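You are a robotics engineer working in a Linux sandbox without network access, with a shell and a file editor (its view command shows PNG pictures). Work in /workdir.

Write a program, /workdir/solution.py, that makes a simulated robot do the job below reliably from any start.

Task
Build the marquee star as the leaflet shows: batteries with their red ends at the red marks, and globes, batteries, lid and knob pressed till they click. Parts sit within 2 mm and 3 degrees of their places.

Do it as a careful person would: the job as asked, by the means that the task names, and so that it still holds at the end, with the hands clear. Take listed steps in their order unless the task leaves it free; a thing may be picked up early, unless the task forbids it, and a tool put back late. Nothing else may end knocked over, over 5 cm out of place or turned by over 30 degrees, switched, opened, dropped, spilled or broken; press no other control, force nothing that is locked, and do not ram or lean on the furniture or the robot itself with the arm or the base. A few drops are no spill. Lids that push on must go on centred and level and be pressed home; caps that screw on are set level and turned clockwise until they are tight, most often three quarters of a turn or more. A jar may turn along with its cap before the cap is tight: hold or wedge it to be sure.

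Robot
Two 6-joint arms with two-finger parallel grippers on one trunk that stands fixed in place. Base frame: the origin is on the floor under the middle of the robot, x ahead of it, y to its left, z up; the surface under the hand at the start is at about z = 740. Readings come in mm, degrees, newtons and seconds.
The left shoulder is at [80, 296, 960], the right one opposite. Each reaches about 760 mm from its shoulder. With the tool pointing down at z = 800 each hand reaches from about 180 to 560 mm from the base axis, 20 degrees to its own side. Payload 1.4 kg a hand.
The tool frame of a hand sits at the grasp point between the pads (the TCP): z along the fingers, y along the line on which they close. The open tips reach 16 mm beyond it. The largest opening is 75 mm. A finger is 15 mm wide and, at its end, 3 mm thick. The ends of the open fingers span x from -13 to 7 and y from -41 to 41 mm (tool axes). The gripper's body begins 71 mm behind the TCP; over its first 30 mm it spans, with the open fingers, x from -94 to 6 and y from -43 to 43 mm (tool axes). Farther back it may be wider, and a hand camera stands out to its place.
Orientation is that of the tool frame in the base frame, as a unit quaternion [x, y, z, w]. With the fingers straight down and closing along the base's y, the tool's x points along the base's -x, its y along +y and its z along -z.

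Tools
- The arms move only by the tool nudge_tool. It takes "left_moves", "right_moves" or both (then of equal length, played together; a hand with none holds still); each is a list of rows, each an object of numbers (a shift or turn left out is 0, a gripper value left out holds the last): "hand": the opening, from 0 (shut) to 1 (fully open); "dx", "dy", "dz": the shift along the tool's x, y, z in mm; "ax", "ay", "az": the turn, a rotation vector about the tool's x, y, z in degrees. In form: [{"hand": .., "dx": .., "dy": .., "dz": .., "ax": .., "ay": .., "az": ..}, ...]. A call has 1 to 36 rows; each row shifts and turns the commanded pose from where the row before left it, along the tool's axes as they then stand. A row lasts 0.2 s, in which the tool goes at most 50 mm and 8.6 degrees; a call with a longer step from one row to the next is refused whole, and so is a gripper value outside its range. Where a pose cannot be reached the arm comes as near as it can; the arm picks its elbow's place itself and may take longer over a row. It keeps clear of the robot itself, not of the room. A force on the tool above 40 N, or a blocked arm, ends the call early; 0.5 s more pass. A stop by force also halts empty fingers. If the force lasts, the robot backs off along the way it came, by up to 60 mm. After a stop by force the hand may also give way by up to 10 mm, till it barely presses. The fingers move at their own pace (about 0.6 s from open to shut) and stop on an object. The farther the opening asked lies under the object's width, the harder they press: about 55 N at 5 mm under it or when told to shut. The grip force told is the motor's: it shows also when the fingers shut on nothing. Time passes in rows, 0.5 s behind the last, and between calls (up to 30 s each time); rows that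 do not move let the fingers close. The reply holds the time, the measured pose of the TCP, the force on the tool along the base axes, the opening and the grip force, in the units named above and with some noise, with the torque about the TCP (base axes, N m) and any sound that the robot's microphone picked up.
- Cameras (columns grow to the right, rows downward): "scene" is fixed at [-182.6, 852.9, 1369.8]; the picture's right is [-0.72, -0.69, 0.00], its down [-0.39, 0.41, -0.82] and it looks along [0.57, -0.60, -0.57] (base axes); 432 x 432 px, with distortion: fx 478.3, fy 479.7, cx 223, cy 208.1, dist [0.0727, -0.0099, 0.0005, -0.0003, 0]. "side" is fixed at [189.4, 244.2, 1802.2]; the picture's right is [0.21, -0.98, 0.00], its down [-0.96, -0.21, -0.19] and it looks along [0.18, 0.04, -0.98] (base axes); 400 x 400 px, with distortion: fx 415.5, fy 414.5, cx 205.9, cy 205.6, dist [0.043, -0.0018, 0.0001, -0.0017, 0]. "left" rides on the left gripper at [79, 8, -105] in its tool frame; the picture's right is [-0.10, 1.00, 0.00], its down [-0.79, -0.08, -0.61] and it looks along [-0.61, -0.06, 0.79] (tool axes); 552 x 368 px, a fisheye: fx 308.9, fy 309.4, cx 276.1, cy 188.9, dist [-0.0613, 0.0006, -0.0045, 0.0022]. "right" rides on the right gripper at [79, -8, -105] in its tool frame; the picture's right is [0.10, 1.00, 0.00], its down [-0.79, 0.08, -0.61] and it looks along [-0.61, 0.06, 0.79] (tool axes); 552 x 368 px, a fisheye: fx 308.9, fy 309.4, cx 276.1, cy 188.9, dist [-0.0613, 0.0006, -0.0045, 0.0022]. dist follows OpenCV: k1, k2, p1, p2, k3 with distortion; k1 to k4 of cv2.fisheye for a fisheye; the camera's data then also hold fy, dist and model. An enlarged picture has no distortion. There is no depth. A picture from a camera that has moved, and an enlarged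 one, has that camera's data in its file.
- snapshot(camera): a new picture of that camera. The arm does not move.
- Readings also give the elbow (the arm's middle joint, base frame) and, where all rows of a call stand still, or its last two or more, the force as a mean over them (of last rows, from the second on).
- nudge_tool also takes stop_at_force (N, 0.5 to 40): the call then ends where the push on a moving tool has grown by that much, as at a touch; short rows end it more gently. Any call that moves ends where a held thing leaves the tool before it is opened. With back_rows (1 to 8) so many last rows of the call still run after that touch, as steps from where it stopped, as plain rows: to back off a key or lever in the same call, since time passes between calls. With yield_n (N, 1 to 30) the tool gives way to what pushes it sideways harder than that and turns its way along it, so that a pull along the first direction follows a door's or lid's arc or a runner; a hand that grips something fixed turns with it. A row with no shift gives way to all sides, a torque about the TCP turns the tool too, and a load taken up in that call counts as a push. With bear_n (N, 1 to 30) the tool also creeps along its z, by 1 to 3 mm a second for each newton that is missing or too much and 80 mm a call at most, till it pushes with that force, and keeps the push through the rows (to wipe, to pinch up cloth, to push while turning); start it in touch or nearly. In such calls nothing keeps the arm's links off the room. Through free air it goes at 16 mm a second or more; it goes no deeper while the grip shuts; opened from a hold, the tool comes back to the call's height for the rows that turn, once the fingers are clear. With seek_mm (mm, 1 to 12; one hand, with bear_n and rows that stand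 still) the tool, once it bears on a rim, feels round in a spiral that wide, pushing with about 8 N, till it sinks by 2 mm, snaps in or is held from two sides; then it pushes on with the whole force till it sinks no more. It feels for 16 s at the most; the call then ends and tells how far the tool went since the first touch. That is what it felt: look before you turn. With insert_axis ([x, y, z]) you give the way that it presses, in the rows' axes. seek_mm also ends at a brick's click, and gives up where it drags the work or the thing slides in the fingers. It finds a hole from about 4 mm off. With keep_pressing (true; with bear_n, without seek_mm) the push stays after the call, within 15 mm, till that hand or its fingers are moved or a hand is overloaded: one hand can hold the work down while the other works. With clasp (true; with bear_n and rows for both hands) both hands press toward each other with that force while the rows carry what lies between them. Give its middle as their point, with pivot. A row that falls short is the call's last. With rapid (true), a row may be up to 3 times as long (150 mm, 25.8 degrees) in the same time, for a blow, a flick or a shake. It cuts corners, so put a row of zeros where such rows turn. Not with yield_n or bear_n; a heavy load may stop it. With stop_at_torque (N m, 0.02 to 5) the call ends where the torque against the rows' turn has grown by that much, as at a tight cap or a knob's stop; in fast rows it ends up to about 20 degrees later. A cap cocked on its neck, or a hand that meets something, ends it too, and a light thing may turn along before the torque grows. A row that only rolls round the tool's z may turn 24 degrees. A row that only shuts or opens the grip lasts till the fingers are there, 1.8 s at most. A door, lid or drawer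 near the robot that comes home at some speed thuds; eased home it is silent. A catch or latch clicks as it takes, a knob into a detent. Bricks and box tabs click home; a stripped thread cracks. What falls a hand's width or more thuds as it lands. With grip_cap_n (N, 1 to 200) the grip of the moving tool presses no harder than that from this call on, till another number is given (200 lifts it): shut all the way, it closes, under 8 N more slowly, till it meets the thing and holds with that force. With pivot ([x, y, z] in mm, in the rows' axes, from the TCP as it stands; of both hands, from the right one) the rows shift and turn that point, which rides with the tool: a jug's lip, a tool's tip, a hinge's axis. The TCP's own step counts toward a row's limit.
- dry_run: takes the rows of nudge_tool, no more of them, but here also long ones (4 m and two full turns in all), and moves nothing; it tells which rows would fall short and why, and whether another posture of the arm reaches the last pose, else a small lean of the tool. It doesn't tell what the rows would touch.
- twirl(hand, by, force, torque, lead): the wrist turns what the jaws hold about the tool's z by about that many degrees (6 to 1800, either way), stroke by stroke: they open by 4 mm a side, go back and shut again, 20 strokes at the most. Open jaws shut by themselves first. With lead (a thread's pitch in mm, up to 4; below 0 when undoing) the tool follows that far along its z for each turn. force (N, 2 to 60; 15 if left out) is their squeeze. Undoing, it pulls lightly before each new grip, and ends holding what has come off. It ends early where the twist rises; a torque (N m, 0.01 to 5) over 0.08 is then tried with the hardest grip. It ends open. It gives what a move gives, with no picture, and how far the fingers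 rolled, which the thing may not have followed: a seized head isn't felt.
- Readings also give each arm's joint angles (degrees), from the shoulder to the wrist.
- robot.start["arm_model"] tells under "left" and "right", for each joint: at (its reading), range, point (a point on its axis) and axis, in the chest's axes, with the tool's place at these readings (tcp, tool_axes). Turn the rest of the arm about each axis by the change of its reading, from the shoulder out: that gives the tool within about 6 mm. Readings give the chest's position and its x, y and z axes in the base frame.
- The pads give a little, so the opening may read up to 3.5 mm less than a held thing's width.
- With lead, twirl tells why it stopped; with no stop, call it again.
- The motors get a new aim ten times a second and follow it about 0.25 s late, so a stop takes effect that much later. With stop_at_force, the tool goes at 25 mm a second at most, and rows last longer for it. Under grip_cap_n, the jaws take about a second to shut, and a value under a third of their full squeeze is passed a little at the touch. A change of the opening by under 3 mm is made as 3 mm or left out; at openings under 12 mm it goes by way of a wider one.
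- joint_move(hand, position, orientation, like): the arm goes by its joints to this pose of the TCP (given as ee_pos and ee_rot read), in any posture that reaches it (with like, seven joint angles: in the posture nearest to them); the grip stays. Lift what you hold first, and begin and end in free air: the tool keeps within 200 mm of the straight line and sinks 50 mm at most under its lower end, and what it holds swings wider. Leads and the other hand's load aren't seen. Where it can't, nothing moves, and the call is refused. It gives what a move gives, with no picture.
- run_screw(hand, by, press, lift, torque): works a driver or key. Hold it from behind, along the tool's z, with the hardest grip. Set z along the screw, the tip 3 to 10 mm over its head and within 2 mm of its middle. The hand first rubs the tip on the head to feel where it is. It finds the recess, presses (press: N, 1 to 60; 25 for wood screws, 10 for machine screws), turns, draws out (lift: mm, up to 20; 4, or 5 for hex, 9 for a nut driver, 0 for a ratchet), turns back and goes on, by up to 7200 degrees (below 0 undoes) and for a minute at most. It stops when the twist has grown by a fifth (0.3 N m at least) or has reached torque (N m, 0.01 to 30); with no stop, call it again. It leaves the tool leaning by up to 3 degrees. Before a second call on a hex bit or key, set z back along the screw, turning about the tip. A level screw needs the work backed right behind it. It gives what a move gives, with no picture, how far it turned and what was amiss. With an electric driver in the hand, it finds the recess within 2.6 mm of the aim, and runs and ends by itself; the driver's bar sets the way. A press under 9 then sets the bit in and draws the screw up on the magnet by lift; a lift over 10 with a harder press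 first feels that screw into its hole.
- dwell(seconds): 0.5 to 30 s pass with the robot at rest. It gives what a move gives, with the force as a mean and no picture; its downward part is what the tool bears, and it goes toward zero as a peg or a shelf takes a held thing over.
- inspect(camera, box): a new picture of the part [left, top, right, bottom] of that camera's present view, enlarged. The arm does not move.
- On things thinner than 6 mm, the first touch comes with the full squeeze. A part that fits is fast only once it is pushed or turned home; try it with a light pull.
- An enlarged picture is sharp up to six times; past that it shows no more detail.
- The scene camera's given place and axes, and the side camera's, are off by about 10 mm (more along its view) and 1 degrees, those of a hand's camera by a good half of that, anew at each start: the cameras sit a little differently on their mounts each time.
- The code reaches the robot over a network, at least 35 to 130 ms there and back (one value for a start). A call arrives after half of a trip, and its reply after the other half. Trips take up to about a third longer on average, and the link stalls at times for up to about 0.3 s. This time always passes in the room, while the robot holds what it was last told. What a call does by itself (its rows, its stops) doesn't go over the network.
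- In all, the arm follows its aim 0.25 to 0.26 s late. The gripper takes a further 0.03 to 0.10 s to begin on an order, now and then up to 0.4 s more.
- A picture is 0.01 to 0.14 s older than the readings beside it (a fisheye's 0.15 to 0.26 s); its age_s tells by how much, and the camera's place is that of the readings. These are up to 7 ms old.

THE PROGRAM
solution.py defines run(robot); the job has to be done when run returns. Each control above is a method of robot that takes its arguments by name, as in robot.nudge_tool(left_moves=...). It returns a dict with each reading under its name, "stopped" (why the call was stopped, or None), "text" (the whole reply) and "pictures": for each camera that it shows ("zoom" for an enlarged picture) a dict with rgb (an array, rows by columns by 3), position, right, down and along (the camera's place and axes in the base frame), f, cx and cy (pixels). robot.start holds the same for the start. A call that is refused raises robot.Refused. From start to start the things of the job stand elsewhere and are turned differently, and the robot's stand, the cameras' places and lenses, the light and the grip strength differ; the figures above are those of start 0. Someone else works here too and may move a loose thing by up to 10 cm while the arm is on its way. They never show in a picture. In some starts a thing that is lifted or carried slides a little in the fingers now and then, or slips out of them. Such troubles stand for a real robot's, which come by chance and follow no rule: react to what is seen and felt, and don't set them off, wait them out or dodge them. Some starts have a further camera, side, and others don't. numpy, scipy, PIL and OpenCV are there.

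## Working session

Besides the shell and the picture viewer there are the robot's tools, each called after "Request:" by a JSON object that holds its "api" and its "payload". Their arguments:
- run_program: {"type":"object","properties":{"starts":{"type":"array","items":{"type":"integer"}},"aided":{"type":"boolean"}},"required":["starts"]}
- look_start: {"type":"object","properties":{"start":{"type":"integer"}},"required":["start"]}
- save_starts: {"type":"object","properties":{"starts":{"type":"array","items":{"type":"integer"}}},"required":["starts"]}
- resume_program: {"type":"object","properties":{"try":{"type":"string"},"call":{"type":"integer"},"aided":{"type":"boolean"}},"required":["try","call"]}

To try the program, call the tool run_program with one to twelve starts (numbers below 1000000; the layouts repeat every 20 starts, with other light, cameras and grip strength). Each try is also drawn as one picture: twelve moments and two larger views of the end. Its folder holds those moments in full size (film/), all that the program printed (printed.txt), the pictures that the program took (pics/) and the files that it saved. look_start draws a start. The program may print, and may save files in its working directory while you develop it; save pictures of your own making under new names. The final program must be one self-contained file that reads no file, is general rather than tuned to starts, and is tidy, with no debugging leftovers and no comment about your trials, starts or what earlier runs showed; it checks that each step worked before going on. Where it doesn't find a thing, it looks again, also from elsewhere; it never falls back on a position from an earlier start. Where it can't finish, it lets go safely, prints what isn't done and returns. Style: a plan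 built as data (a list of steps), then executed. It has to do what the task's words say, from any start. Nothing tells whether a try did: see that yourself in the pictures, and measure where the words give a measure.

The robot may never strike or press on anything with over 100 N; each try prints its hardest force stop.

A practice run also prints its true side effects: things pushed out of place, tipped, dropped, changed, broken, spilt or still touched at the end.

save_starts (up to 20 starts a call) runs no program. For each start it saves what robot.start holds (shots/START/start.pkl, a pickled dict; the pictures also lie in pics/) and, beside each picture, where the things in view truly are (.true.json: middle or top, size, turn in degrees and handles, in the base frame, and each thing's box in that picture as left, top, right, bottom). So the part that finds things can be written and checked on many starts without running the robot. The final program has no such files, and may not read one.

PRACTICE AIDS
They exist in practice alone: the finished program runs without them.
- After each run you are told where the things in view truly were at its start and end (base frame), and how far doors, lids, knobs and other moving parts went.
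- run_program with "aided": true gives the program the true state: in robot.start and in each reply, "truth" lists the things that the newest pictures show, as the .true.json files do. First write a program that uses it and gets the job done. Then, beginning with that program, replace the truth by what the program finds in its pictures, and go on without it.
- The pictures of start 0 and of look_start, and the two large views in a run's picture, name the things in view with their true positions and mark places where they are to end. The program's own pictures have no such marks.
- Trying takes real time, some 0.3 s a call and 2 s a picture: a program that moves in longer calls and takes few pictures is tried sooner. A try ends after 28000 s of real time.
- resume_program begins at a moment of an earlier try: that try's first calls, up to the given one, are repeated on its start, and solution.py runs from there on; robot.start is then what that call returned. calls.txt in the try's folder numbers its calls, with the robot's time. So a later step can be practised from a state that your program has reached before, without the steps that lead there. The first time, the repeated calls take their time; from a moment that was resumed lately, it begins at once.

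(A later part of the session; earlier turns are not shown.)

```bash
cd /workdir && wc -l dev/m*.py && cat dev/m9*.py
```

```text
  102 dev/m1_geom.py
   80 dev/m2_solids.py
  315 dev/m3_vision.py
  136 dev/m4_models.py
   60 dev/m5_kin.py
  245 dev/m6_world.py
  224 dev/m7_arm.py
  334 dev/m8_look.py
  449 dev/m9_build.py
 1945 total


# ----------------------------------------------------------------------------
# Handling the parts
# ----------------------------------------------------------------------------

ELBOW_ROOM = 208.0      # how far ahead of the robot the lowest slot must lie for the hand and its camera
PRESSES = (4, 8, 13, 18, 23)
GUESSES = ((-0.4, 0), (-1.3, 0), (0.8, 0), (-0.4, 1.3), (-0.4, -1.3), (-2.3, 0), (1.9, 0))  # along and across the sight


def aligned(kind, tool, held, goal):
    """The tool pose nearest to a given one at which a part, so held, lies at its goal."""
    R = (tool @ held)[:3, :3]
    R = swing(R[:, 2], goal[:3, 2]) @ R
    if kind.period:
        spin = heading(goal[:3, :3].T @ R[:, 0])
        R = goal[:3, :3] @ rz(spin - wrap(spin, kind.period))
    return pose(goal[:3, 3], R) @ inv(held)


def close(A, B, within):
    return max(norm(A[:3, 3] - B[:3, 3]), turn_between(A, B)) < within


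def easiest(arms, tools, width, ground, extra=0.0):
    """The arm and the tool pose, out of many, that cost the least."""
    costs = np.array([strain(arm, tools, width, ground, 0, True) + extra
                      + np.abs(arm.joints_for(tools) - arm.joints).max(1) / 50 for arm in arms])
    if np.isinf(costs.min()):
        raise Trouble('no hand can get there')
    a, best = np.unravel_index(costs.argmin(), costs.shape)
    return arms[a], tools[best]


def describe(fit, guess):
    return f'share {fit.share:.2f} length {fit.length:.0f} off {untwist(inv(guess) @ fit.place)}'


class Builder(Bench):
    def move_board(self, place):
        self.board.place = place
        for thing in self.seated():
            thing.place = place @ thing.seat

    def forget(self, thing):
        if thing is not self.board:
            self.things.remove(thing)
        self.lost.append(thing)
        self.unsearched[thing.kind][:] = 1

    def hover(self, arm, tool, width=None):
        if not close(raised(tool, HOVER), arm.tool, 60):
            arm.trim = 0.0
        self.use(arm).approach(raised(tool, HOVER), 9, self.ground(), width)

    def fit_board(self, arm):
        """Fit the backboard with all that is on it: where it was, or else anywhere near."""
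        solids = BOARD.solids + [solid.moved(thing.seat) for thing in self.seated() for solid in thing.kind.solids]
        guess, own = levelled(self.board.place, TABLE), [self.board, *self.seated()]
        shot = arm.picture(around(apply(guess, BOARD_MARKS), 15))
        fit = self.fit(arm, shot, solids, guess, [6, 6, 3, 0.7, 0.7, 2], 6, own)
        note(f'board {describe(fit, guess)}', fit=fit)
        if fit.share < 0.72 and fit.length > 150:
            shot = arm.picture()
            places = [guess] + [place for _, place in scan(*shot, solids, 360, TABLE, 'table', hand_mask(arm), 4)]
            wide = max((self.fit(arm, shot, solids, place, [20, 20, 3, 0.7, 0.7, 8], 20, own) for place in places
                        if norm(place[:3, 3] - guess[:3, 3]) < 150), key=lambda fit: fit.support)
            note(f'board widely {describe(wide, guess)}', fit=wide)
            if wide.share > max(fit.share + 0.1, 0.7) and wide.length > 300:
                shot = arm.picture(around(apply(wide.place, BOARD_MARKS), 15))
                fit = self.fit(arm, shot, solids, wide.place, [4, 4, 3, 0.7, 0.7, 2], 4, own)
        return fit

    def sight_board(self, arm):
        fit = self.fit_board(arm)
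        if fit.length > 150:
            if fit.share < 0.6:
                self.forget(self.board)
                raise Trouble('the backboard is not where it was')
            self.move_board(fit.place)

    def find_board(self):
        for arm, rank in itertools.product(self.arms, (0, 15)):
            joints = lookouts(arm, self.ground())
            seen = sights(arm, joints, around(apply(self.board.place, BOARD_MARKS), 60)).mean(1)
            self.use(arm).travel(joints[np.argsort(-seen)[rank]], self.ground(), OPEN)
            fit = self.fit_board(arm)
            if fit.share > 0.65 and fit.length > 400:
                return self.move_board(fit.place)
        raise Trouble('the backboard is not in sight')

    def find_lost(self):
        """Look for each lost thing from where the hands are, then round where it was last, then everywhere."""
        while self.lost:
            thing = self.lost.pop()
            if thing is self.board:
                self.find_board()
                continue
            arm = min(self.arms, key=lambda arm: norm(arm.tool[:3, 3] - thing.position))
            self.examine(arm, [thing.kind])
            self.search([thing.kind], thing.position[:2], (60, 60), 3)
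            self.search([thing.kind], thing.position[:2], (200, 250), 5)

    def sight_part(self, arm, part, reach):
        """A part can only lie at certain heights; what it seems to lie off from them is the arm's error."""
        view, _ = arm.picture(around(apply(part.place, part.kind.points), reach + 6))
        guess = part.place
        for _ in range(2):
            fit = self.fit_resting(arm, (view, arm.camera), part.kind, guess, reach, [part])
            error = 0.0 if self.on_board(fit.place[:3, 3]) else self.level(part.kind, fit.place) - fit.place[2, 3]
            note(f'sight {part.kind.name} {describe(fit, part.place)} at {fit.place[:3, 3]} axis {fit.place[:3, 2]} error {error:.1f} hue {fit.hue_miss:.2f}', fit=fit)
            if fit.share < 0.5 or abs(arm.trim + error) > 10:
                break
            arm.trim, guess, reach = arm.trim + error, raised(fit.place, error), 3
            fit.place = guess
            if abs(error) < 2.5:
                break
        if not convincing(part.kind, fit, expected=True):
            self.forget(part)
            raise Trouble(f'the {part.kind.name} is not where it was')
        part.place, part.necks = fit.place, fit.necks
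        if part.kind is KNOB and part.place[2, 2] > 0.9:
            part.place = pose(part.position)

    def sight_load(self, arm, again=False):
        """See how the part sits in the fingers.

        Its distance from the camera is hard to see, and so is the knob's tilt. Where a part doesn't stand out,
        it is taken to sit as it did.
        """
        part, _ = arm.load
        kind, guess = part.kind, part.place
        shot = arm.picture(around(apply(guess, kind.points), 10))
        axes = swing(arm.tool[:3, 2], guess[:3, 3] - arm.camera[:3, 3]) @ arm.tool[:3, :3]
        spread = np.array([1, 0.6, 0.3, 1, 2, 1] if again and kind.small else [1.5, 0.6, 1.5, 2, 5, 2])
        spread[3:] *= 0.2 if kind is KNOB else 1
        fit = self.fit(arm, shot, kind.solids, guess, spread, 5, [part], axes)
        note(f'held {kind.name} {describe(fit, guess)} in tool {(inv(arm.tool) @ fit.place)[:3, 3]}', fit=fit)
        if fit.share < 0.65:
            pads = arm.tool @ pose([0, 0, 11])
            slipped = max((self.fit(arm, shot, kind.solids, raised(pads @ pose(R=ry(angle)) @ inv(pads) @ guess, -drop),
                                    [4, 1, 3, 4, 12, 4], 6, [part], axes) for angle in (-20, 0, 20) for drop in (0, 6)),
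                          key=lambda fit: fit.support)
            note(f'slipped? {describe(slipped, guess)}', fit=slipped)
            fit = slipped if slipped.share > max(fit.share + 0.15, 0.68) else fit
        if fit.share > 0.5:
            part.place, arm.load = fit.place, (part, inv(fit.place) @ arm.tool)

    def pick(self, part, leg):
        """Tells whether the part was taken; it is not if a close look calls for another plan."""
        arm, kind, take = leg.arm, part.kind, leg.take
        for reach in (9, 4, 4):
            self.hover(arm, take, leg.width + 25)
            self.sight_part(arm, part, reach)
            planned, take = take, aligned(kind, take, inv(leg.grasp), part.place)
            cost = strain(arm, take, leg.width + SLACK, Ground([t for t in self.things if t is not part]), leg.spare - 1)
            note(f'take changes by {untwist(inv(planned) @ take)} cost {cost:.1f}')
            if np.isinf(cost) or turn_between(leg.take, take) > 25:
                return False
            if close(planned, take, 9):
                break
        arm.settle(take, HOVER, 1.5, (0, 0, 12), leg.width + SLACK, again=12)
        grasp = inv(part.place) @ arm.tool @ pose([0, (inv(arm.tool) @ take)[1, 3], 0])
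        arm.grip(0)
        note(f'gripped width {arm.width} for {leg.width} miss {arm.miss(take)} force {arm.force}')
        if abs(arm.width + 1 - leg.width) > 3.5 or arm.width < EMPTY:
            raise Trouble(f'the fingers did not get hold of the {kind.name}')
        arm.load, part.origin, part.pushed, part.necks = (part, grasp), arm.tool, 0, None
        arm.plumb(HOVER)
        note(f'lifted width {arm.width} force {arm.force}')
        return True

    def let_go(self, arm):
        arm.load = None
        arm.grip(arm.width + 1.5 + SLACK)
        arm.plumb(HOVER)

    def lower(self, arm, put):
        """From above a tool pose, bring the part down till it rests on something, and let it go."""
        part, grasp = arm.load
        point = inv(grasp)[:3, 3]
        arm.settle(raised(put, 7), HOVER - 7, 2.5, point, tries=2, limit=np.inf)
        arm.touch()
        note(f'set down miss {arm.miss(put, point)} force {arm.force}')
        self.let_go(arm)
        if part.kind in GLOBES and part.place[2, 2] > 0.9:
            part.place = pose(part.position - NECK_END * (part.place[:3, 2] - UP))
        if not self.on_board(part.position):
            part.place[2, 3] = self.level(part.kind, part.place)

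    def set_down(self, leg):
        """Leave the part on its way, turned as nearly as can be as the next leg needs it."""
        arm, goal = leg.arm, leg.put @ inv(leg.grasp)
        self.hover(arm, leg.put)
        self.sight_load(arm)
        part, held = arm.load[0], inv(arm.load[1])
        change = untwist(inv(leg.put) @ aligned(part.kind, leg.put, held, goal))
        options = [pose(goal[:3, 3], leg.put[:3, :3] @ turn(share * change[3:])) @ pose(-held[:3, 3])
                   for share in (1, 0.7, 0.35, 0)]
        costs = strain(arm, np.array(options), leg.width + SLACK, self.ground())
        note(f'set-down changes by {change} costs {costs} tilt {angle_between(goal[:3, 2], UP):.0f}')
        self.lower(arm, options[np.argmin(np.minimum(costs, 99) + [3.1, 4, 5, 3 + 3 * np.isfinite(costs).any()])])

    def line_up(self, leg, step, put, attempt):
        """Bring the part to just above where it goes in. Gives the tool's pose at the seat, and the part's foot.

        The farther the arm reaches, the more it drifts outward on its way down, so it aims short by as much.
        """
        arm, kind, clear = leg.arm, step.kind, step.kind.entry + 4
        out, away = ((put[:3, 3] - origin) * [1, 1, 0] for origin in (SHOULDERS[arm.name], apply(put, SIGHT_LINE[0])))
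        lead = rz(heading(away)) @ [*GUESSES[attempt], 0] - unit(out) * np.clip((norm(out) - 330) / 230, -0.3, 1)
        for look in range(4):
            self.sight_load(arm, look > 0)
            held = inv(arm.load[1])
            planned, put = put, aligned(kind, put, held, shifted(self.board.place @ step.seat, lead))
            foot = apply(held, [0, 0, kind.points[:, 2].min()])
            cost = strain(arm, raised(put, step.loose), leg.width + SLACK, self.ground())
            note(f'put changes by {untwist(inv(planned) @ put)} cost {cost:.1f} miss {arm.miss(put, foot)} turn {turn_between(arm.tool, put):.1f} lead {lead}')
            if np.isinf(cost) and not close(leg.put, put, 7):
                raise Trouble(f'the {kind.name} sits awkwardly in the hand')
            if look and norm(arm.miss(put, foot)[:2]) < 0.5 + 0.3 * look and turn_between(arm.tool, put) < 1.5:
                break
            arm.settle(raised(put, clear), 8 if look or attempt else HOVER - clear, 0.7, foot, limit=6)
        return put, foot

    def insert(self, leg, step):
        """Bring the part into its seat; if it comes to rest on a rim, lift it and aim anew."""
        arm, put, kind, clicks = leg.arm, leg.put, step.kind, leg.arm.clicks
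        self.hover(arm, put)
        for attempt in range(len(GUESSES)):
            self.sight_board(arm)
            put, foot = self.line_up(leg, step, put, attempt)
            arm.plumb(step.loose - arm.miss(put, foot)[2] - 4 * (not kind.small))
            note(f'down miss {arm.miss(put, foot)} force {arm.force}')
            if step.loose:
                return
            arm.press(foot, PRESSES[:4 if step.clicks else 1], ceiling=apply(put, foot)[2] + 0.65 * kind.entry)
            height = arm.miss(put, foot)[2]
            note(f'relaxed miss {arm.miss(put, foot)} force {arm.force}')
            if arm.clicks > clicks or height < 0.5 * kind.entry or (attempt > 1 and not step.clicks):
                return
            arm.plumb(kind.entry + 10 - height)
        raise Trouble(f'the {kind.name} does not go in')

    def sight_seat(self, arm, part, step, height=0.0):
        """Look at a part that was let go at its seat. Gives how far it lies from that, across and in height."""
        self.sight_board(arm)
        seat = aligned(part.kind, part.place, np.eye(4), self.board.place @ step.seat)
        guess, across = raised(seat, height), 1.5 if part.kind.small else 3
        shot = arm.picture(around(apply(guess, part.kind.points), 14))
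        fit = self.fit(arm, shot, part.kind.solids, guess, [across, across, 4, 4, 4, 4], 6, [part])
        note(f'check {part.kind.name} {describe(fit, seat)}', fit=fit)
        if fit.share < 0.5:
            self.forget(part)
            raise Trouble(f'the {part.kind.name} is not at its seat')
        part.place, off = fit.place, inv(seat) @ fit.place
        return norm(off[:2, 3]), (apply(off, part.kind.points) - part.kind.points)[:, 2].max()

    def mark_home(self, part, step):
        part.seat = aligned(part.kind, inv(self.board.place) @ part.place, np.eye(4), step.seat)
        self.move_board(self.board.place)

    def lodged(self, step):
        """The part that lies loose in a step's seat and is worth a push, if there is one."""
        for part in self.loose(step.kind) if step.clicks else []:
            seat = aligned(part.kind, part.place, np.eye(4), self.board.place @ step.seat)
            if part.pushed < 4 and norm((part.position - seat[:3, 3])[:2]) < 5 and turn_between(seat, part.place) < 20:
                return part

    def push_home(self, part, step):
        """Press on a part with the shut fingertips, as plumb as can be. Tells whether it is home."""
        kind, seat, ground = part.kind, self.board.place @ step.seat, Ground([t for t in self.things if t is not part])
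        tools = (seat @ kind.twins[:, None] @ kind.pushes).reshape(-1, 4, 4)
        part.pushed += 1
        arm, tool = easiest(self.arms, tools, 0, ground, 100 * (1 + tools[:, 2, 2]))
        clicks, rise = arm.clicks, np.clip(part.position[2] - seat[2, 3], 0, kind.entry)
        self.hover(arm, raised(tool, rise), OPEN)
        across, height = self.sight_seat(arm, part, step, rise)
        if across > 5:
            raise Trouble(f'the {kind.name} lies beside its seat')
        if part.pushed == 1 or across > 2 or height > 1.5:
            top = shifted(tool, part.position - seat[:3, 3])
            arm.settle(raised(top, 4), HOVER - 4, 1, TIP, 0)
            arm.plumb(-6)
            arm.press(TIP, PRESSES[1:], floor=apply(top, TIP)[2] - height - 5)
            arm.plumb(HOVER)
            if arm.clicks == clicks:
                return False
        self.mark_home(part, step)
        return True

    def finish(self, leg, step):
        """Put the held part in and let it go. Tells whether it is home; if not, it may yet be pushed there."""
        arm, (part, _) = leg.arm, leg.arm.load
        clicks = arm.clicks
        try:
            self.insert(leg, step)
        except Trouble:
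            if arm.clicks == clicks:
                raise
        self.let_go(arm)
        if step.clicks:
            if arm.clicks > clicks:
                self.mark_home(part, step)
            return arm.clicks > clicks
        arm.approach(arm.tool, 9, width=OPEN)
        across, height = self.sight_seat(arm, part, step)
        if across > 2 or height > 4:
            raise Trouble(f'the {part.kind.name} lies {across:.1f} mm beside and {height:.1f} mm above its seat')
        part.seat = levelled(inv(self.board.place) @ part.place, step.seat[2, 3])
        return True

    def make_room(self, lack):
        """Draw the backboard away from the robot's stand, by the globe that is farthest from it."""
        globe = max((t for t in self.seated() if t.kind in GLOBES), key=lambda t: t.position[0])
        ground, shift = Ground([t for t in self.things if t is not globe]), np.array([lack, 0, 0])
        tools = (globe.place @ globe.kind.twins[:, None] @ globe.kind.grasps[globe.kind.widths == 2 * BALL]).reshape(-1, 4, 4)
        arm, tool = easiest(self.arms, tools, 2 * BALL + SLACK, ground)
        grasp = inv(self.board.place) @ tool
        self.hover(arm, tool, OPEN)
        self.sight_board(arm)
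        arm.settle(self.board.place @ grasp, HOVER, 1.5, (0, 0, 12), 2 * BALL + SLACK, again=12)
        arm.grip(0)
        start = arm.tool[:3, 3]
        if abs(arm.width + 1 - 2 * BALL) < 3.5:
            arm.slide(shift)
        self.move_board(shifted(self.board.place, (arm.tool[:3, 3] - start) * [1, 1, 0]))
        note(f'drawn by {arm.tool[:3, 3] - start} for {lack:.0f}')
        self.let_go(arm)
        self.hover(arm, self.board.place @ grasp, OPEN)
        self.sight_board(arm)

    def clear_hands(self):
        """After trouble: put back what is still held, and get the hands up."""
        for arm in self.arms:
            if arm.load and arm.width < EMPTY:
                self.forget(arm.load[0])
                arm.load = None
            low = self.ground().gaps(arm.tool[None], hand_points(arm.width), (10,))[0][0] < 18
            if low and not arm.load:
                self.let_go(arm)
            elif arm.load:
                arm.plumb(HOVER * (0.2 + 0.8 * low))
                self.hover(arm, arm.load[0].origin)
                self.lower(arm, arm.load[0].origin)

    def advance(self, step):
        """Take a step's part one leg further on its way. Tells whether the step is done."""
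        if self.lodged(step):
            return self.push_home(self.lodged(step), step)
        lack = ELBOW_ROOM - apply(self.board.place, [*SLOTS[2], 0])[0]
        if step.kind is BATTERY and lack > 9:
            self.make_room(lack)
            return False
        if not self.loose(step.kind):
            self.search([step.kind], [support.position[:2] for support in self.found(*SUPPORTS)], (170, 200), 10)
        if not self.loose(step.kind):
            raise Trouble(f'no {step.kind.name} is in sight')
        seat, parts = raised(self.board.place @ step.seat, step.loose), self.strays(step.kind) or self.loose(step.kind)
        for spare in (1, 0.3, -1):
            legs = {part: first_leg(self.arms, self.things, part, seat, spare) for part in parts}
            part = min(legs, key=lambda part: legs[part].cost)
            leg = legs[part]
            if np.isfinite(leg.cost):
                break
        note(f'LEG {step.title}: {leg.arm.name} cost {leg.cost:.1f} last {leg.last} w {leg.width} take {leg.take[:3, 3]} z {leg.take[:3, 2]} put {leg.put[:3, 3]} z {leg.put[:3, 2]}')
        if not np.isfinite(leg.cost):
            self.forget(part)
            raise Trouble(f'no hand can get at the {step.kind.name}')
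        if step.kind is LINER:
            self.hover(leg.arm, leg.put, OPEN)
            self.sight_board(leg.arm)
        leg.arm.failures.append(leg.take)
        if not self.pick(part, leg):
            return False
        leg.arm.failures[-1] = leg.put
        done = self.finish(leg, step) if leg.last else self.set_down(leg)
        leg.arm.failures.pop()
        return bool(done)

    def carry_out(self, steps):
        """Do one of some steps whose order is free, and give it. After trouble the next one has its turn, but
        a part that has strayed onto the backboard comes first."""
        for _ in range(24):
            try:
                self.clear_hands()
                self.find_lost()
                steps.sort(key=lambda step: (not self.lodged(step), not self.strays(step.kind)))
                if self.advance(steps[0]):
                    return steps[0]
            except Trouble as trouble:
                print(f'{steps[0].title}: {trouble}')
                steps = steps[1:] + steps[:1]
        raise Trouble('it takes too many tries')

    def withdraw(self):
        for _ in range(3):
            try:
                self.clear_hands()
                return self.use(None)
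            except Trouble as trouble:
                print(f'withdrawing: {trouble}')


# ----------------------------------------------------------------------------
# The plan, in the leaflet's order. Seats are given in the backboard's frame
# ----------------------------------------------------------------------------

@dataclass(eq=False)
class Step:
    """Within a stage the order is free. A part with a loose height is let go that high above its seat, and then
    pushed home with the fingertips."""
    stage: int
    title: str
    kind: Kind
    seat: np.ndarray
    clicks: bool = True
    loose: float = 0.0


PLAN = [
    Step(1, 'glitter liner over the sockets', LINER, pose([0, 0, 11.4]), clicks=False),
    Step(2, 'rim round the liner', RIM, pose([0, 0, 5]), clicks=False),
    Step(3, 'white globe at the top', WHITE_GLOBE, pose([*SOCKETS[0], 31.5])),
    Step(3, 'pink globe on the left', PINK_GLOBE, pose([*SOCKETS[1], 31.5])),
    Step(3, 'pink globe on the right', PINK_GLOBE, pose([*SOCKETS[2], 31.5])),
    Step(3, 'white globe at the lower left', WHITE_GLOBE, pose([*SOCKETS[3], 31.5])),
    Step(3, 'white globe at the lower right', WHITE_GLOBE, pose([*SOCKETS[4], 31.5])),
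    Step(4, 'middle battery', BATTERY, pose([*SLOTS[1], 14.5]), loose=8),
    Step(4, 'upper battery', BATTERY, pose([*SLOTS[0], 14.5]), loose=8),
    Step(4, 'lower battery', BATTERY, pose([*SLOTS[2], 14.5]), loose=8),
    Step(5, 'battery lid', LID, pose([*SLOTS[1], 16])),
    Step(6, 'dimmer knob', KNOB, pose([*SHAFT, 11.2])),
]


def run(robot):
    builder, to_do = Builder(robot), list(PLAN)
    try:
        builder.survey()
        while to_do:
            step = builder.carry_out([step for step in to_do if step.stage == to_do[0].stage])
            to_do.remove(step)
            print(f'done: {step.title}')
    except Trouble as trouble:
        print(f'stopped, because {trouble}')
        print('not done: ' + ', '.join(step.title for step in to_do))
    builder.withdraw()
```

```bash
cd /workdir && cat dev/m6*.py dev/m7*.py
```

```text
# ----------------------------------------------------------------------------
# What is known of the things, and how the hand can get at them
# ----------------------------------------------------------------------------

HOVER = 40.0
SLACK = 9.0         # how much wider than a part the fingers open
TIP = np.array([0, 0, 16.0])


def grasps(width, spots, depths, leans=range(-36, 37, 6), skews=(0,), cost=0.0):
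    """Tool poses in a part's frame: each spot (a pose) lies between the pads, a depth beyond the TCP.

    Each comes with the part's width there and what it costs beyond a plain grasp.
    """
    return [(width, spot @ pose(R=ry(lean) @ DOWN @ rz(skew)) @ pose([0, 0, -depth]),
             cost + abs(skew) / 12 + (abs(lean) > 120))
            for spot in spots for depth in depths for lean in leans for skew in skews]


def spun(at, angles):
    return np.array([pose(at, rz(angle)) for angle in angles])


def wall_spots():
    notch = polar(55.5, 54)
    walls = [unit(polar(104.5, 54 + k) - notch) for k in (-36, 36)]
    return [spot for wall in walls for along in (20, 28)
            for spot in spun([*(notch + along * wall), 20], heading(wall) + np.array([0, 180]))]


class Kind:
    """period is the turn about z after which it looks the same, 0 for round things; rest the height of its origin
    over what it lies on; entry the height over its seat at which it begins to go in."""

    def __init__(self, name, solids, period=360, rest=0.0, entry=0.0, holds=()):
        self.name, self.solids, self.period, self.rest, self.entry = name, solids, period, rest, entry
        self.widths, self.grasps, self.costs = (np.array([hold[k] for hold in holds]) for k in range(3))
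        self.twins = spun((0, 0, 0), np.arange(0, 360, period or 10))
        self.points = np.concatenate([solid.points for solid in solids])
        self.radius = np.linalg.norm(self.points[:, :2], axis=1).max()
        self.small = self.radius < 60
        top = spun((0, 0, self.points[:, 2].max()), (90, 270))
        self.pushes = np.array([tool for _, tool, _ in grasps(0, top, [TIP[2]])])


BOARD = Kind('backboard', backboard())
TRAY = Kind('tray', tray(), 180)
HOLDERS = Kind('holders', holders())
STAND = Kind('stand', stand())
LEAFLET = Kind('leaflet', leaflet())
SHIRT = Kind('shirt', shirt(), 180)
FAR_HALF = Kind('far half', [Solid([(x, y, z) for x, z in ((470, 0), (850, 0), (600, 270), (850, 270))
                                    for y in (-300, 650)], 'white')])
LINER = Kind('liner', liner(), 72, entry=13, holds=grasps(24, spun((0, 0, 12), range(0, 72, 12)), [11]))
RIM = Kind('rim', rim(), 72, entry=9.5, holds=grasps(3.6, wall_spots(), [10]))
GLOBES = PINK_GLOBE, WHITE_GLOBE = [
    Kind(f'{paint} globe', globe(paint), 0, 12.3, 8, grasps(24.6, [np.eye(4)], [9, 12], range(-180, 180, 5))
         + grasps(24.6, [np.eye(4)], [12], [-130, -110, -90, -70, -50, 50, 70, 90, 110, 130], (-30, -15, 15, 30))
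         + grasps(29.9, [pose([0, 0, -2.65], rx(angle)) for angle in (90, -90)], [12], [0], cost=1))
    for paint in ('pink', 'white')]
BATTERY = Kind('battery', battery(), 360, 7.1, 8.5,
               grasps(50, spun((0, 0, 0), (90, 270)), [12]) + grasps(50, spun((0, 0, 0), (90, 270)), [14], cost=1)
               + grasps(14.2, spun((0, 0, 0), (0, 180)), [12.5], cost=6))
LID = Kind('lid', lid(), 180, entry=6,
           holds=grasps(6, spun((0, 0, 15), [0]), [12, 14]) + grasps(26, spun((0, 0, 15), [90]), [12, 14]))
KNOB = Kind('knob', knob(), 0, entry=9, holds=grasps(18, spun((0, 0, 10), [0]), [10, 13]))
SUPPORTS = (BOARD, TRAY)
FIXTURES = (*SUPPORTS, LEAFLET)


class Thing:
    """seat is its pose on the backboard once it is built in, origin the tool's pose when it was last picked up;
    necks tells for a globe what the pictures show for each direction of its axis, pushed how often it was pushed in vain."""

    def __init__(self, kind, place):
        self.kind, self.place, self.seat, self.origin, self.necks = kind, place, None, None, None
        self.pushed = 0

    @property
    def position(self):
        return self.place[:3, 3]

    @property
    def body(self):
        return self.kind.solids, self.place


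def cells(points):
    """Indices into the height map, which has a cell for each square millimetre."""
    index = np.clip(np.rint(points[..., :2] - WORKTOP[0]), 0, WORKTOP[1] - WORKTOP[0] - 1).astype(np.int32)
    return index[..., 0], index[..., 1]


@functools.lru_cache(64)
def relief(kind, place_bytes):
    """The heights of a thing's solids, each with the window of the height map that it covers."""
    place, patches = np.frombuffer(place_bytes).reshape(4, 4), []
    for solid in kind.solids:
        window = tuple(slice(max(i.min() - 1, 0), i.max() + 1) for i in cells(apply(place, solid.points)))
        x, y = np.mgrid[window]
        eyes = apply(inv(place), np.stack([x + WORKTOP[0, 0], y + WORKTOP[0, 1], np.full(x.shape, 2e3)], -1))
        patches.append((window, 2e3 - solid.depths(eyes, -place[2, :3])))
    return patches


def disc(radius):
    return (np.hypot(*np.mgrid[-radius:radius + 1, -radius:radius + 1]) <= radius + 0.3).astype(np.uint8)


class Ground:
    """The height of whatever stands on the table."""

    def __init__(self, things):
        self.heights = {0: np.full((WORKTOP[1] - WORKTOP[0]).astype(int), TABLE, np.float32)}
        for thing in things:
            for window, heights in relief(thing.kind, thing.place.tobytes()):
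                self.heights[0][window] = np.maximum(self.heights[0][window], heights)

    def under(self, points, margin=0):
        if margin not in self.heights:
            self.heights[margin] = cv2.dilate(self.heights[0], disc(margin))
        return self.heights[margin][cells(points)]

    def gaps(self, tools, points, margins):
        """For each margin and tool pose, how high the tool's points pass over what lies within that margin."""
        placed = points @ tools[:, :3, :3].transpose(0, 2, 1) + tools[:, None, :3, 3]
        return [(placed[..., 2] - self.under(placed, margin)).min(1) for margin in margins]


def body_gap(tools, points):
    """How far the tool's points stay from the robot's own stand and shoulders."""
    x, y, z = np.moveaxis(points @ tools[:, :3, :3].transpose(0, 2, 1) + tools[:, None, :3, 3], -1, 0)
    return np.minimum(np.maximum(x - 161, z - 860), np.hypot(x - 60, np.abs(y) - 300) - 44).min(1)


def strain(arm, tools, width, ground, spare=0.0, pressing=False):
    """How awkward each tool pose is; inf where the arm can't take it or the hand would hit something.

    A plan keeps something to spare for the corrections that come with a closer look; with less than nothing
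    to spare the fingertips may touch down. To press, the arm must be able to aim well beyond the pose.
    """
    flat, points, least, spare = tools.reshape(-1, 4, 4), hand_points(width), 2 * spare - 0.5, max(spare, 0)
    costs, tilt = np.full(len(flat), np.inf), np.degrees(np.arccos(np.clip(-flat[:, 2, 2], -1, 1)))
    left = np.flatnonzero((tilt < 56 - 5 * spare) & (np.abs(flat[:, 2, 1]) < 0.3 - 0.1 * spare))
    if len(left):
        joints = arm.joints_for(flat[left])
        room = np.minimum(arm.room(joints), arm.room(arm.joints_for(raised(flat[left], HOVER + 12))))
        left, joints, room = (a[room.min(1) > 5 * spare - 2] for a in (left, joints, room))
    if len(left):
        tight, loose = ground.gaps(flat[left], points, (1, 5))
        wide, = ground.gaps(flat[left], points[points[:, 2] < -25], (8,))
        own = np.minimum(body_gap(tool_at(arm.name, joints - arm.bias), points[::3]), body_gap(flat[left], points[::3]) + 7)
        blind = np.clip(14 - body_gap(flat[left], SIGHT_LINE), 0, 20)
        steep = flat[left, 2, :3] @ unit(SIGHT_LINE[0] - SIGHT_LINE[-1])
        cost = ((tilt[left] / 35) ** 2 + 8 * np.abs(flat[left, 2, 1]) + 2 * (np.maximum(1 - room / 20, 0) ** 2).sum(1)
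                + (np.maximum(70 - joints[:, 2], 0) / 13) ** 2 + 9 * np.maximum(0.55 - steep, 0) ** 2
                + 0.25 * np.clip(4 - loose, 0, 10) + 0.15 * np.clip(8 - wide, 0, 15) + 0.15 * np.maximum(15 - own, 0)
                + 0.15 * blind)
        if pressing:
            aims = joints + arm.give(joints, -15 * UP)
            cost += np.clip(2 - body_gap(tool_at(arm.name, aims - arm.bias), points[::3]), 0, 10)
            cost += np.clip(-arm.room(aims).min(1), 0, 6)
        costs[left] = np.where((tight > least) & (own > 3 * spare - 3), cost, np.inf)
        for tool in arm.failures:
            costs[left] += 3 * (np.abs((flat[left] - tool)[:, :3] / [0.2, 0.2, 0.2, 15]).max((1, 2)) < 1)
    return costs.reshape(tools.shape[:-2])


def free_spots(things, kind, ground):
    """Level places with room for a part, on a tray or on the table between the trays and the backboard."""
    supports = [apply(t.place, t.kind.points)[:, :2] for t in things if t.kind in SUPPORTS]
    sides = ConvexHull(np.concatenate(supports)).equations
    grid = np.mgrid[150:650:6, -350:350:6].reshape(2, -1).T
    grid = grid[(grid @ sides[:, :2].T + sides[:, 2]).max(1) < -kind.radius]
    floor, room = ground.under(grid), np.zeros(len(grid))
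    for level in (TABLE, TABLE + FELT):
        flat = (np.abs(ground.heights[0] - level) < 1).astype(np.uint8)
        room = np.maximum(room, cv2.distanceTransform(flat, cv2.DIST_L2, 5)[cells(grid)])
    spots = []
    for i in np.argsort(-room):
        if room[i] > np.linalg.norm(kind.points, axis=1).max() + 3 and all(norm(grid[i] - spot[:2]) > 45 for spot in spots):
            spots.append(np.array([*grid[i], floor[i]]))
    return spots


def resting_places(kind, spots):
    if kind in GLOBES:
        attitudes = [pose([0, 0, 17.6])] + [pose([0, 0, kind.rest], rz(yaw) @ ry(90)) for yaw in range(0, 360, 45)]
    else:
        attitudes = spun((0, 0, kind.rest), np.arange(0, kind.period or 1, 30))
    return [pose(spot) @ attitude for spot in spots for attitude in attitudes]


@dataclass
class Leg:
    """One carry: the arm takes the part at one tool pose and lets it go at another, for good if it is the last."""
    arm: object
    width: float
    grasp: np.ndarray
    take: np.ndarray
    put: np.ndarray
    last: bool
    cost: float
    spare: float


def first_leg(arms, things, part, seat, spare):
    """The first leg of the easiest way to bring a part to its seat, by way of places where it is set down."""
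    kind, ground = part.kind, Ground([t for t in things if t is not part])

    def holds(place, pressing=False):
        tools = place @ kind.twins[:, None] @ kind.grasps
        costs = np.tile(kind.costs / 2, (len(arms), len(kind.twins), 1))
        for (a, arm), width in itertools.product(enumerate(arms), set(kind.widths)):
            alike = kind.widths == width
            costs[a][:, alike] += strain(arm, tools[:, alike], width + SLACK, ground, spare, pressing)
        return costs.min(1), tools[costs.argmin(1), np.arange(len(kind.grasps))]

    def set_downs(place, costs, tools):
        """A globe that is let go leaning a little rocks upright by itself."""
        if kind not in GLOBES or place[2, 2] < 0.9:
            return costs, tools
        depths, ways = np.linalg.norm(kind.grasps[:, :3, 3], axis=1), kind.grasps[:, 2, :3]
        lean = np.degrees(np.arccos(np.clip(ways @ ways.T, -1, 1)))
        extra = np.where((lean < 21) & (np.abs(depths - depths[:, None]) < 0.1), (lean / 14) ** 2, np.inf)
        total = costs[:, None] + extra
        return total.min(2), np.take_along_axis(tools, total.argmin(2)[..., None, None], 1)

    (start, takes), (end, puts) = holds(part.place), holds(seat, kind.small)
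    total, last = start + 1.5 * end, True
    if total.min() > 3.5 and np.isfinite(start).any() and kind.small:
        places = resting_places(kind, free_spots(things, kind, ground))
        again = [holds(place) for place in places]
        down = [set_downs(place, *hold) for place, hold in zip(places, again)]
        taking, putting = (np.array([costs.ravel() for costs, _ in table]) for table in (again, down))
        remaining = 3 + (taking + 1.5 * end.ravel()).min(1) if places else []
        onward = [3 + (costs + putting + remaining[:, None]).min() for costs in taking]
        for place, (costs, tools), rest in zip(places, down, np.minimum(remaining, onward)):
            by_way = start + costs + rest + 0.003 * norm(place[:3, 3] - part.position)
            if by_way.min() < total.min():
                total, puts, last = by_way, tools, False
    a, g = np.unravel_index(total.argmin(), total.shape)
    return Leg(arms[a], kind.widths[g], kind.grasps[g], takes[a, g], puts[a, g], last, total[a, g], spare)


# ----------------------------------------------------------------------------
# An arm. Its joints are soft and stick, so rows are worked out joint by joint
# ----------------------------------------------------------------------------

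OPEN, EMPTY = 75.0, 1.0
TOUCH = 4.0                                                    # a force (N) that friction doesn't account for
DEAD_BAND = np.array([0.25, 0.65, 0.4, 0.35, 0.38, 0.35])      # degrees that a moving joint trails its aim
STIFFNESS = np.array([1200, 1100, 1200, 400, 200, 200])        # N mm a degree
ARCHES = [size * np.array(way) for size in (0, 2, 4, 7, 10, 14, 20, 28) for way in ([0, -1, 0, 1, 0, 0], [0, 0, -1.5, 1.5, 0, 0])]
PARKED = np.array([-55, 5, 105, 70, 90, 0])


class Trouble(Exception):
    """Something did not go as planned; the step begins again with a look."""


def camera_of(picture):
    axes = np.array([picture[axis] for axis in ('right', 'down', 'along')]).T
    return pose(picture['position'], Rotation.from_matrix(axes).as_matrix())


class Arm:
    """bias is what the true joint angles have over their readings, shift how far the whole arm then lies off,
    trim what its height errs beyond that where it is now, and mount the camera's pose in the tool's frame."""

    def __init__(self, robot, name):
        self.robot, self.name, self.bias, self.shift, self.load = robot, name, np.zeros(6), np.zeros(3), None
        self.sightings, self.fingertips, self.failures, self.trim, self.clicks = [], [], [], 0.0, 0
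        self.read(robot.start)
        self.aim = self.readings.copy()
        self.lens = View(robot.start['pictures'][name])
        self.mount = self.told_mount = inv(self.tool) @ camera_of(robot.start['pictures'][name])

    @property
    def joints(self):
        return self.readings + self.bias

    @property
    def tool(self):
        return self.tool_at(self.joints)

    @property
    def camera(self):
        return self.tool @ self.mount

    def tool_at(self, joints):
        return shifted(tool_at(self.name, joints), self.shift + self.trim * UP)

    def joints_for(self, tool):
        return joints_for(self.name, shifted(tool, -self.shift - self.trim * UP))

    def room(self, joints):
        return np.minimum(joints - JOINT_LIMITS[0], JOINT_LIMITS[1] - joints) - np.abs(self.bias)

    def read(self, reply):
        angles = np.delete(reply[f'{self.name}_joint angles'], 2)
        J, miss = jacobian(self.name, angles), reply[f'{self.name}_ee_pos'] - tool_at(self.name, angles)[:3, 3]
        self.readings = angles + J.T @ np.linalg.solve(J @ J.T + 11 * np.eye(3), miss) + sag(angles)
        self.width = reply[f'{self.name}_width']
        self.force = np.array(reply.get(f'{self.name}_mean force', reply[f'{self.name}_wrist_force']))
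        if self.load:
            part, grasp = self.load
            part.place = self.tool @ inv(grasp)

    def call(self, control, **arguments):
        try:
            reply = getattr(self.robot, control)(**arguments)
        except self.robot.Refused as refusal:
            raise Trouble(f'a call was refused: {refusal}') from refusal
        self.clicks += 'snap' in reply['text'].partition('heard:')[2] or 'click' in reply['text'].partition('heard:')[2]
        return reply

    def follow(self, path, width=None):
        """Play one row for each set of joint angles."""
        if self.room(np.array(path)).min() < min(self.room(self.joints).min(), 0) - 6:
            raise Trouble('the arm cannot reach there')
        aims = np.vstack([self.aim, np.array(path) - self.bias])
        rows = [dict(zip(('dx', 'dy', 'dz', 'ax', 'ay', 'az'), untwist(inv(a) @ b).tolist()))
                for a, b in itertools.pairwise(tool_at(self.name, aims - sag(aims)))]
        if width is not None:
            rows[0]['hand'] = float(np.clip(width / OPEN, 0, 1))
        for first in range(0, len(rows), 36):
            reply = self.call('nudge_tool', **{f'{self.name}_moves': rows[first:first + 36]})
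            self.read(reply)
            short = re.search(r'out of reach.*?row (\d+)', reply['text'])
            if reply['stopped'] or short:
                pushing = not reply['stopped'] and norm(self.force) > TOUCH
                self.aim = aims[first + int(short[1]) - 1] if pushing else self.readings.copy()
                raise Trouble(reply['stopped'] or 'the arm fell short')
        self.aim = aims[-1]

    def hold(self, rows=2, width=None):
        self.follow([self.aim + self.bias] * rows, width)

    def steps(self, corners, pace):
        """Rows from the present aim through some joint angles, none longer than pace (mm)."""
        path = []
        for a, b in itertools.pairwise([self.aim + self.bias, *corners]):
            tools = self.tool_at(np.linspace(a, b, 9))
            longest = max(max(norm(B[:3, 3] - A[:3, 3]), 5.5 * turn_between(A, B)) for A, B in itertools.pairwise(tools))
            path += list(np.linspace(a, b, int(np.ceil(8 * longest / pace - 0.01)) + 1)[1:])
        return path

    def way(self, goal, ground):
        """Rows to some joint angles by the lowest arch that clears everything."""
        points = hand_points(self.width)
        if self.load:
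            part, grasp = self.load
            points = np.r_[points, apply(inv(grasp), part.kind.points)]
        arches = []
        for arch in ARCHES[1:]:
            corners = [self.joints, self.joints + arch, goal + arch, goal]
            path = np.concatenate([np.linspace(a, b, n) for (a, b), n in zip(itertools.pairwise(corners), (4, 60, 4))])
            tools, room = self.tool_at(path), self.room(path).min(1)
            gaps, = ground.gaps(tools, points, (14,))
            slack = [gaps[end] + 0.3 * np.linalg.norm(tools[:, :3, 3] - tools[end, :3, 3], axis=1) for end in (0, -1)]
            own = body_gap(tool_at(self.name, path - self.bias), points[::3])
            faults = [(np.minimum(np.minimum(*slack), 20) - 4 - gaps).max(), min(own[0], own[-1], 14) - 3 - own.min(),
                      5 * (min(room[0], room[-1], 0) - 1 - room.min())]
            arches.append((np.maximum(faults, 0).sum(), corners))
            if arches[-1][0] == 0:
                break
        return self.steps(min(arches, key=lambda arch: arch[0])[1][1:], 30 if self.load else 44)

    def travel(self, goal, ground, width=None):
        self.trim = 0.0
        self.follow(self.way(goal, ground) + [goal] * 3, width)
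        self.aim = self.readings + np.clip(self.aim - self.readings, -DEAD_BAND, DEAD_BAND)

    def descent(self, tool, height):
        """The joint angles along a plumb line down to a pose, and the lead that keeps the joints moving there."""
        heights = np.r_[np.arange(height, 9, -9), np.arange(min(height, 9), 0, -3), 0]
        line = self.joints_for(np.array([raised(tool, h) for h in heights]))
        side = np.where(self.joints_for(raised(tool, 4)) - line[-1] > 1e-6, -1, 1)
        return line, side * DEAD_BAND

    def approach(self, tool, height, ground=None, width=None):
        """Come down on a pose from a height, with a run-up, so that each joint always arrives from the same side."""
        line, lead = self.descent(tool, height)
        run_up = line[-1] - np.sign(lead) * np.maximum(np.sign(lead) * (line[-1] - line[0]), 0.6)
        path = self.way(run_up - lead, ground) if ground else self.steps([run_up - lead], 20)
        path += [run_up - lead, run_up + lead, (run_up + line[0]) / 2 + lead, *(line + lead), line[-1] + lead]
        self.follow(path + [path[-1]], width)
        if self.miss(tool)[2] > 3 and self.force[2] > TOUCH:
            raise Trouble('something is in the way of the hand')
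        lag = self.aim - self.readings - lead
        self.aim = self.aim - (1.0 if ground else 0.6) * lag

    def miss(self, tool, point=(0, 0, 0)):
        """By how much a point that rides with the tool is off from where it would be at that pose."""
        return apply(self.tool, point) - apply(tool, point)

    def settle(self, tool, height, within, point=(0, 0, 0), width=None, again=8, tries=5, limit=4):
        """Approach a pose till the hand has come to rest close enough to it."""
        for attempt in range(tries):
            self.approach(tool, height if attempt == 0 else again, width=width)
            miss = self.miss(tool, point)
            note(f'   settle {attempt} {miss} turn {turn_between(self.tool, tool):.2f}')
            if max(norm(miss[:2]), 0.5 * abs(miss[2])) < within * (1 + 0.25 * attempt):
                return
        if norm(miss) > limit:
            raise Trouble('the hand does not get to its place')

    def plumb(self, height, width=None):
        """Go straight up or down from where the hand is."""
        start, moved = self.joints, np.array([0, 1, 1, 1, 0, 0], bool)
        heights = np.linspace(0, 1, int(abs(height) / 6) + 3) ** (1.5 if height > 0 else 1) * height
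        line = self.joints_for(np.array([raised(self.tool, h) for h in heights]))
        lead = np.sign(line[1] - start) * DEAD_BAND
        path = np.where(moved, line + lead, self.aim + self.bias)
        self.follow([*self.steps([path[0]], 20), *path[1:], path[-1]], width)

    def slide(self, shift):
        goal = self.joints_for(shifted(self.tool, shift))
        goal += DEAD_BAND * np.sign(goal - self.joints)
        self.follow([*self.steps([goal], 4), goal])
        self.bear(0)

    def touch(self):
        """Go on down in short steps till the hand no longer follows."""
        for _ in range(5):
            before = self.tool[2, 3]
            self.plumb(-7)
            note(f'   touch {before - self.tool[2, 3]:.1f} force {self.force}')
            if before - self.tool[2, 3] < 3:
                return

    def give(self, joints, force, point=(0, 0, 0)):
        """How far the joints' aims must lie ahead for a force (N, base axes) at a point that rides with the tool."""
        angles = np.degrees(force @ jacobian(self.name, joints, point)) / STIFFNESS
        return angles + DEAD_BAND * np.tanh(angles / DEAD_BAND)

    def bear(self, force, point=(0, 0, 0)):
        """Push down with a force (N), or relax if it is nought."""
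        goal = self.joints + self.give(self.joints, -force * UP, point)
        self.follow([*self.steps([goal], 6 if force else 18), goal, goal])

    def press(self, point, forces, floor=-np.inf, ceiling=np.inf):
        """Push down harder and harder till a click is heard, as long as the point stays between two heights."""
        clicks = self.clicks
        with contextlib.suppress(Trouble):
            for force in forces:
                self.bear(force, point)
                note(f'bear {force} z {apply(self.tool, point)[2]:.1f} ceiling {ceiling:.1f} force {self.force}')
                if self.clicks > clicks or not floor < apply(self.tool, point)[2] < ceiling:
                    break
        self.bear(0)

    def grip(self, width):
        self.hold(5, width)

    def picture(self, points=None):
        """A picture from the hand, enlarged on some points if given, and its camera's pose."""
        if points is None:
            return View(self.call('snapshot', camera=self.name)['pictures'][self.name]), self.camera
        pixels = self.lens.project(apply(inv(self.camera), points))
        low, high = (np.clip(end, 0, self.lens.size) for end in (pixels.min(0), pixels.max(0)))
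        least = 45 * self.lens.focal[0] / norm(np.mean(points, 0) - self.camera[:3, 3])
        half = np.clip(max((high - low).max() / 2, least), 46, self.lens.size / 2)
        middle = np.clip((low + high) / 2, half, self.lens.size - half)
        box = np.r_[middle - half, middle + half].astype(int).tolist()
        return View(self.call('inspect', camera=self.name, box=box)['pictures']['zoom']), self.camera
```

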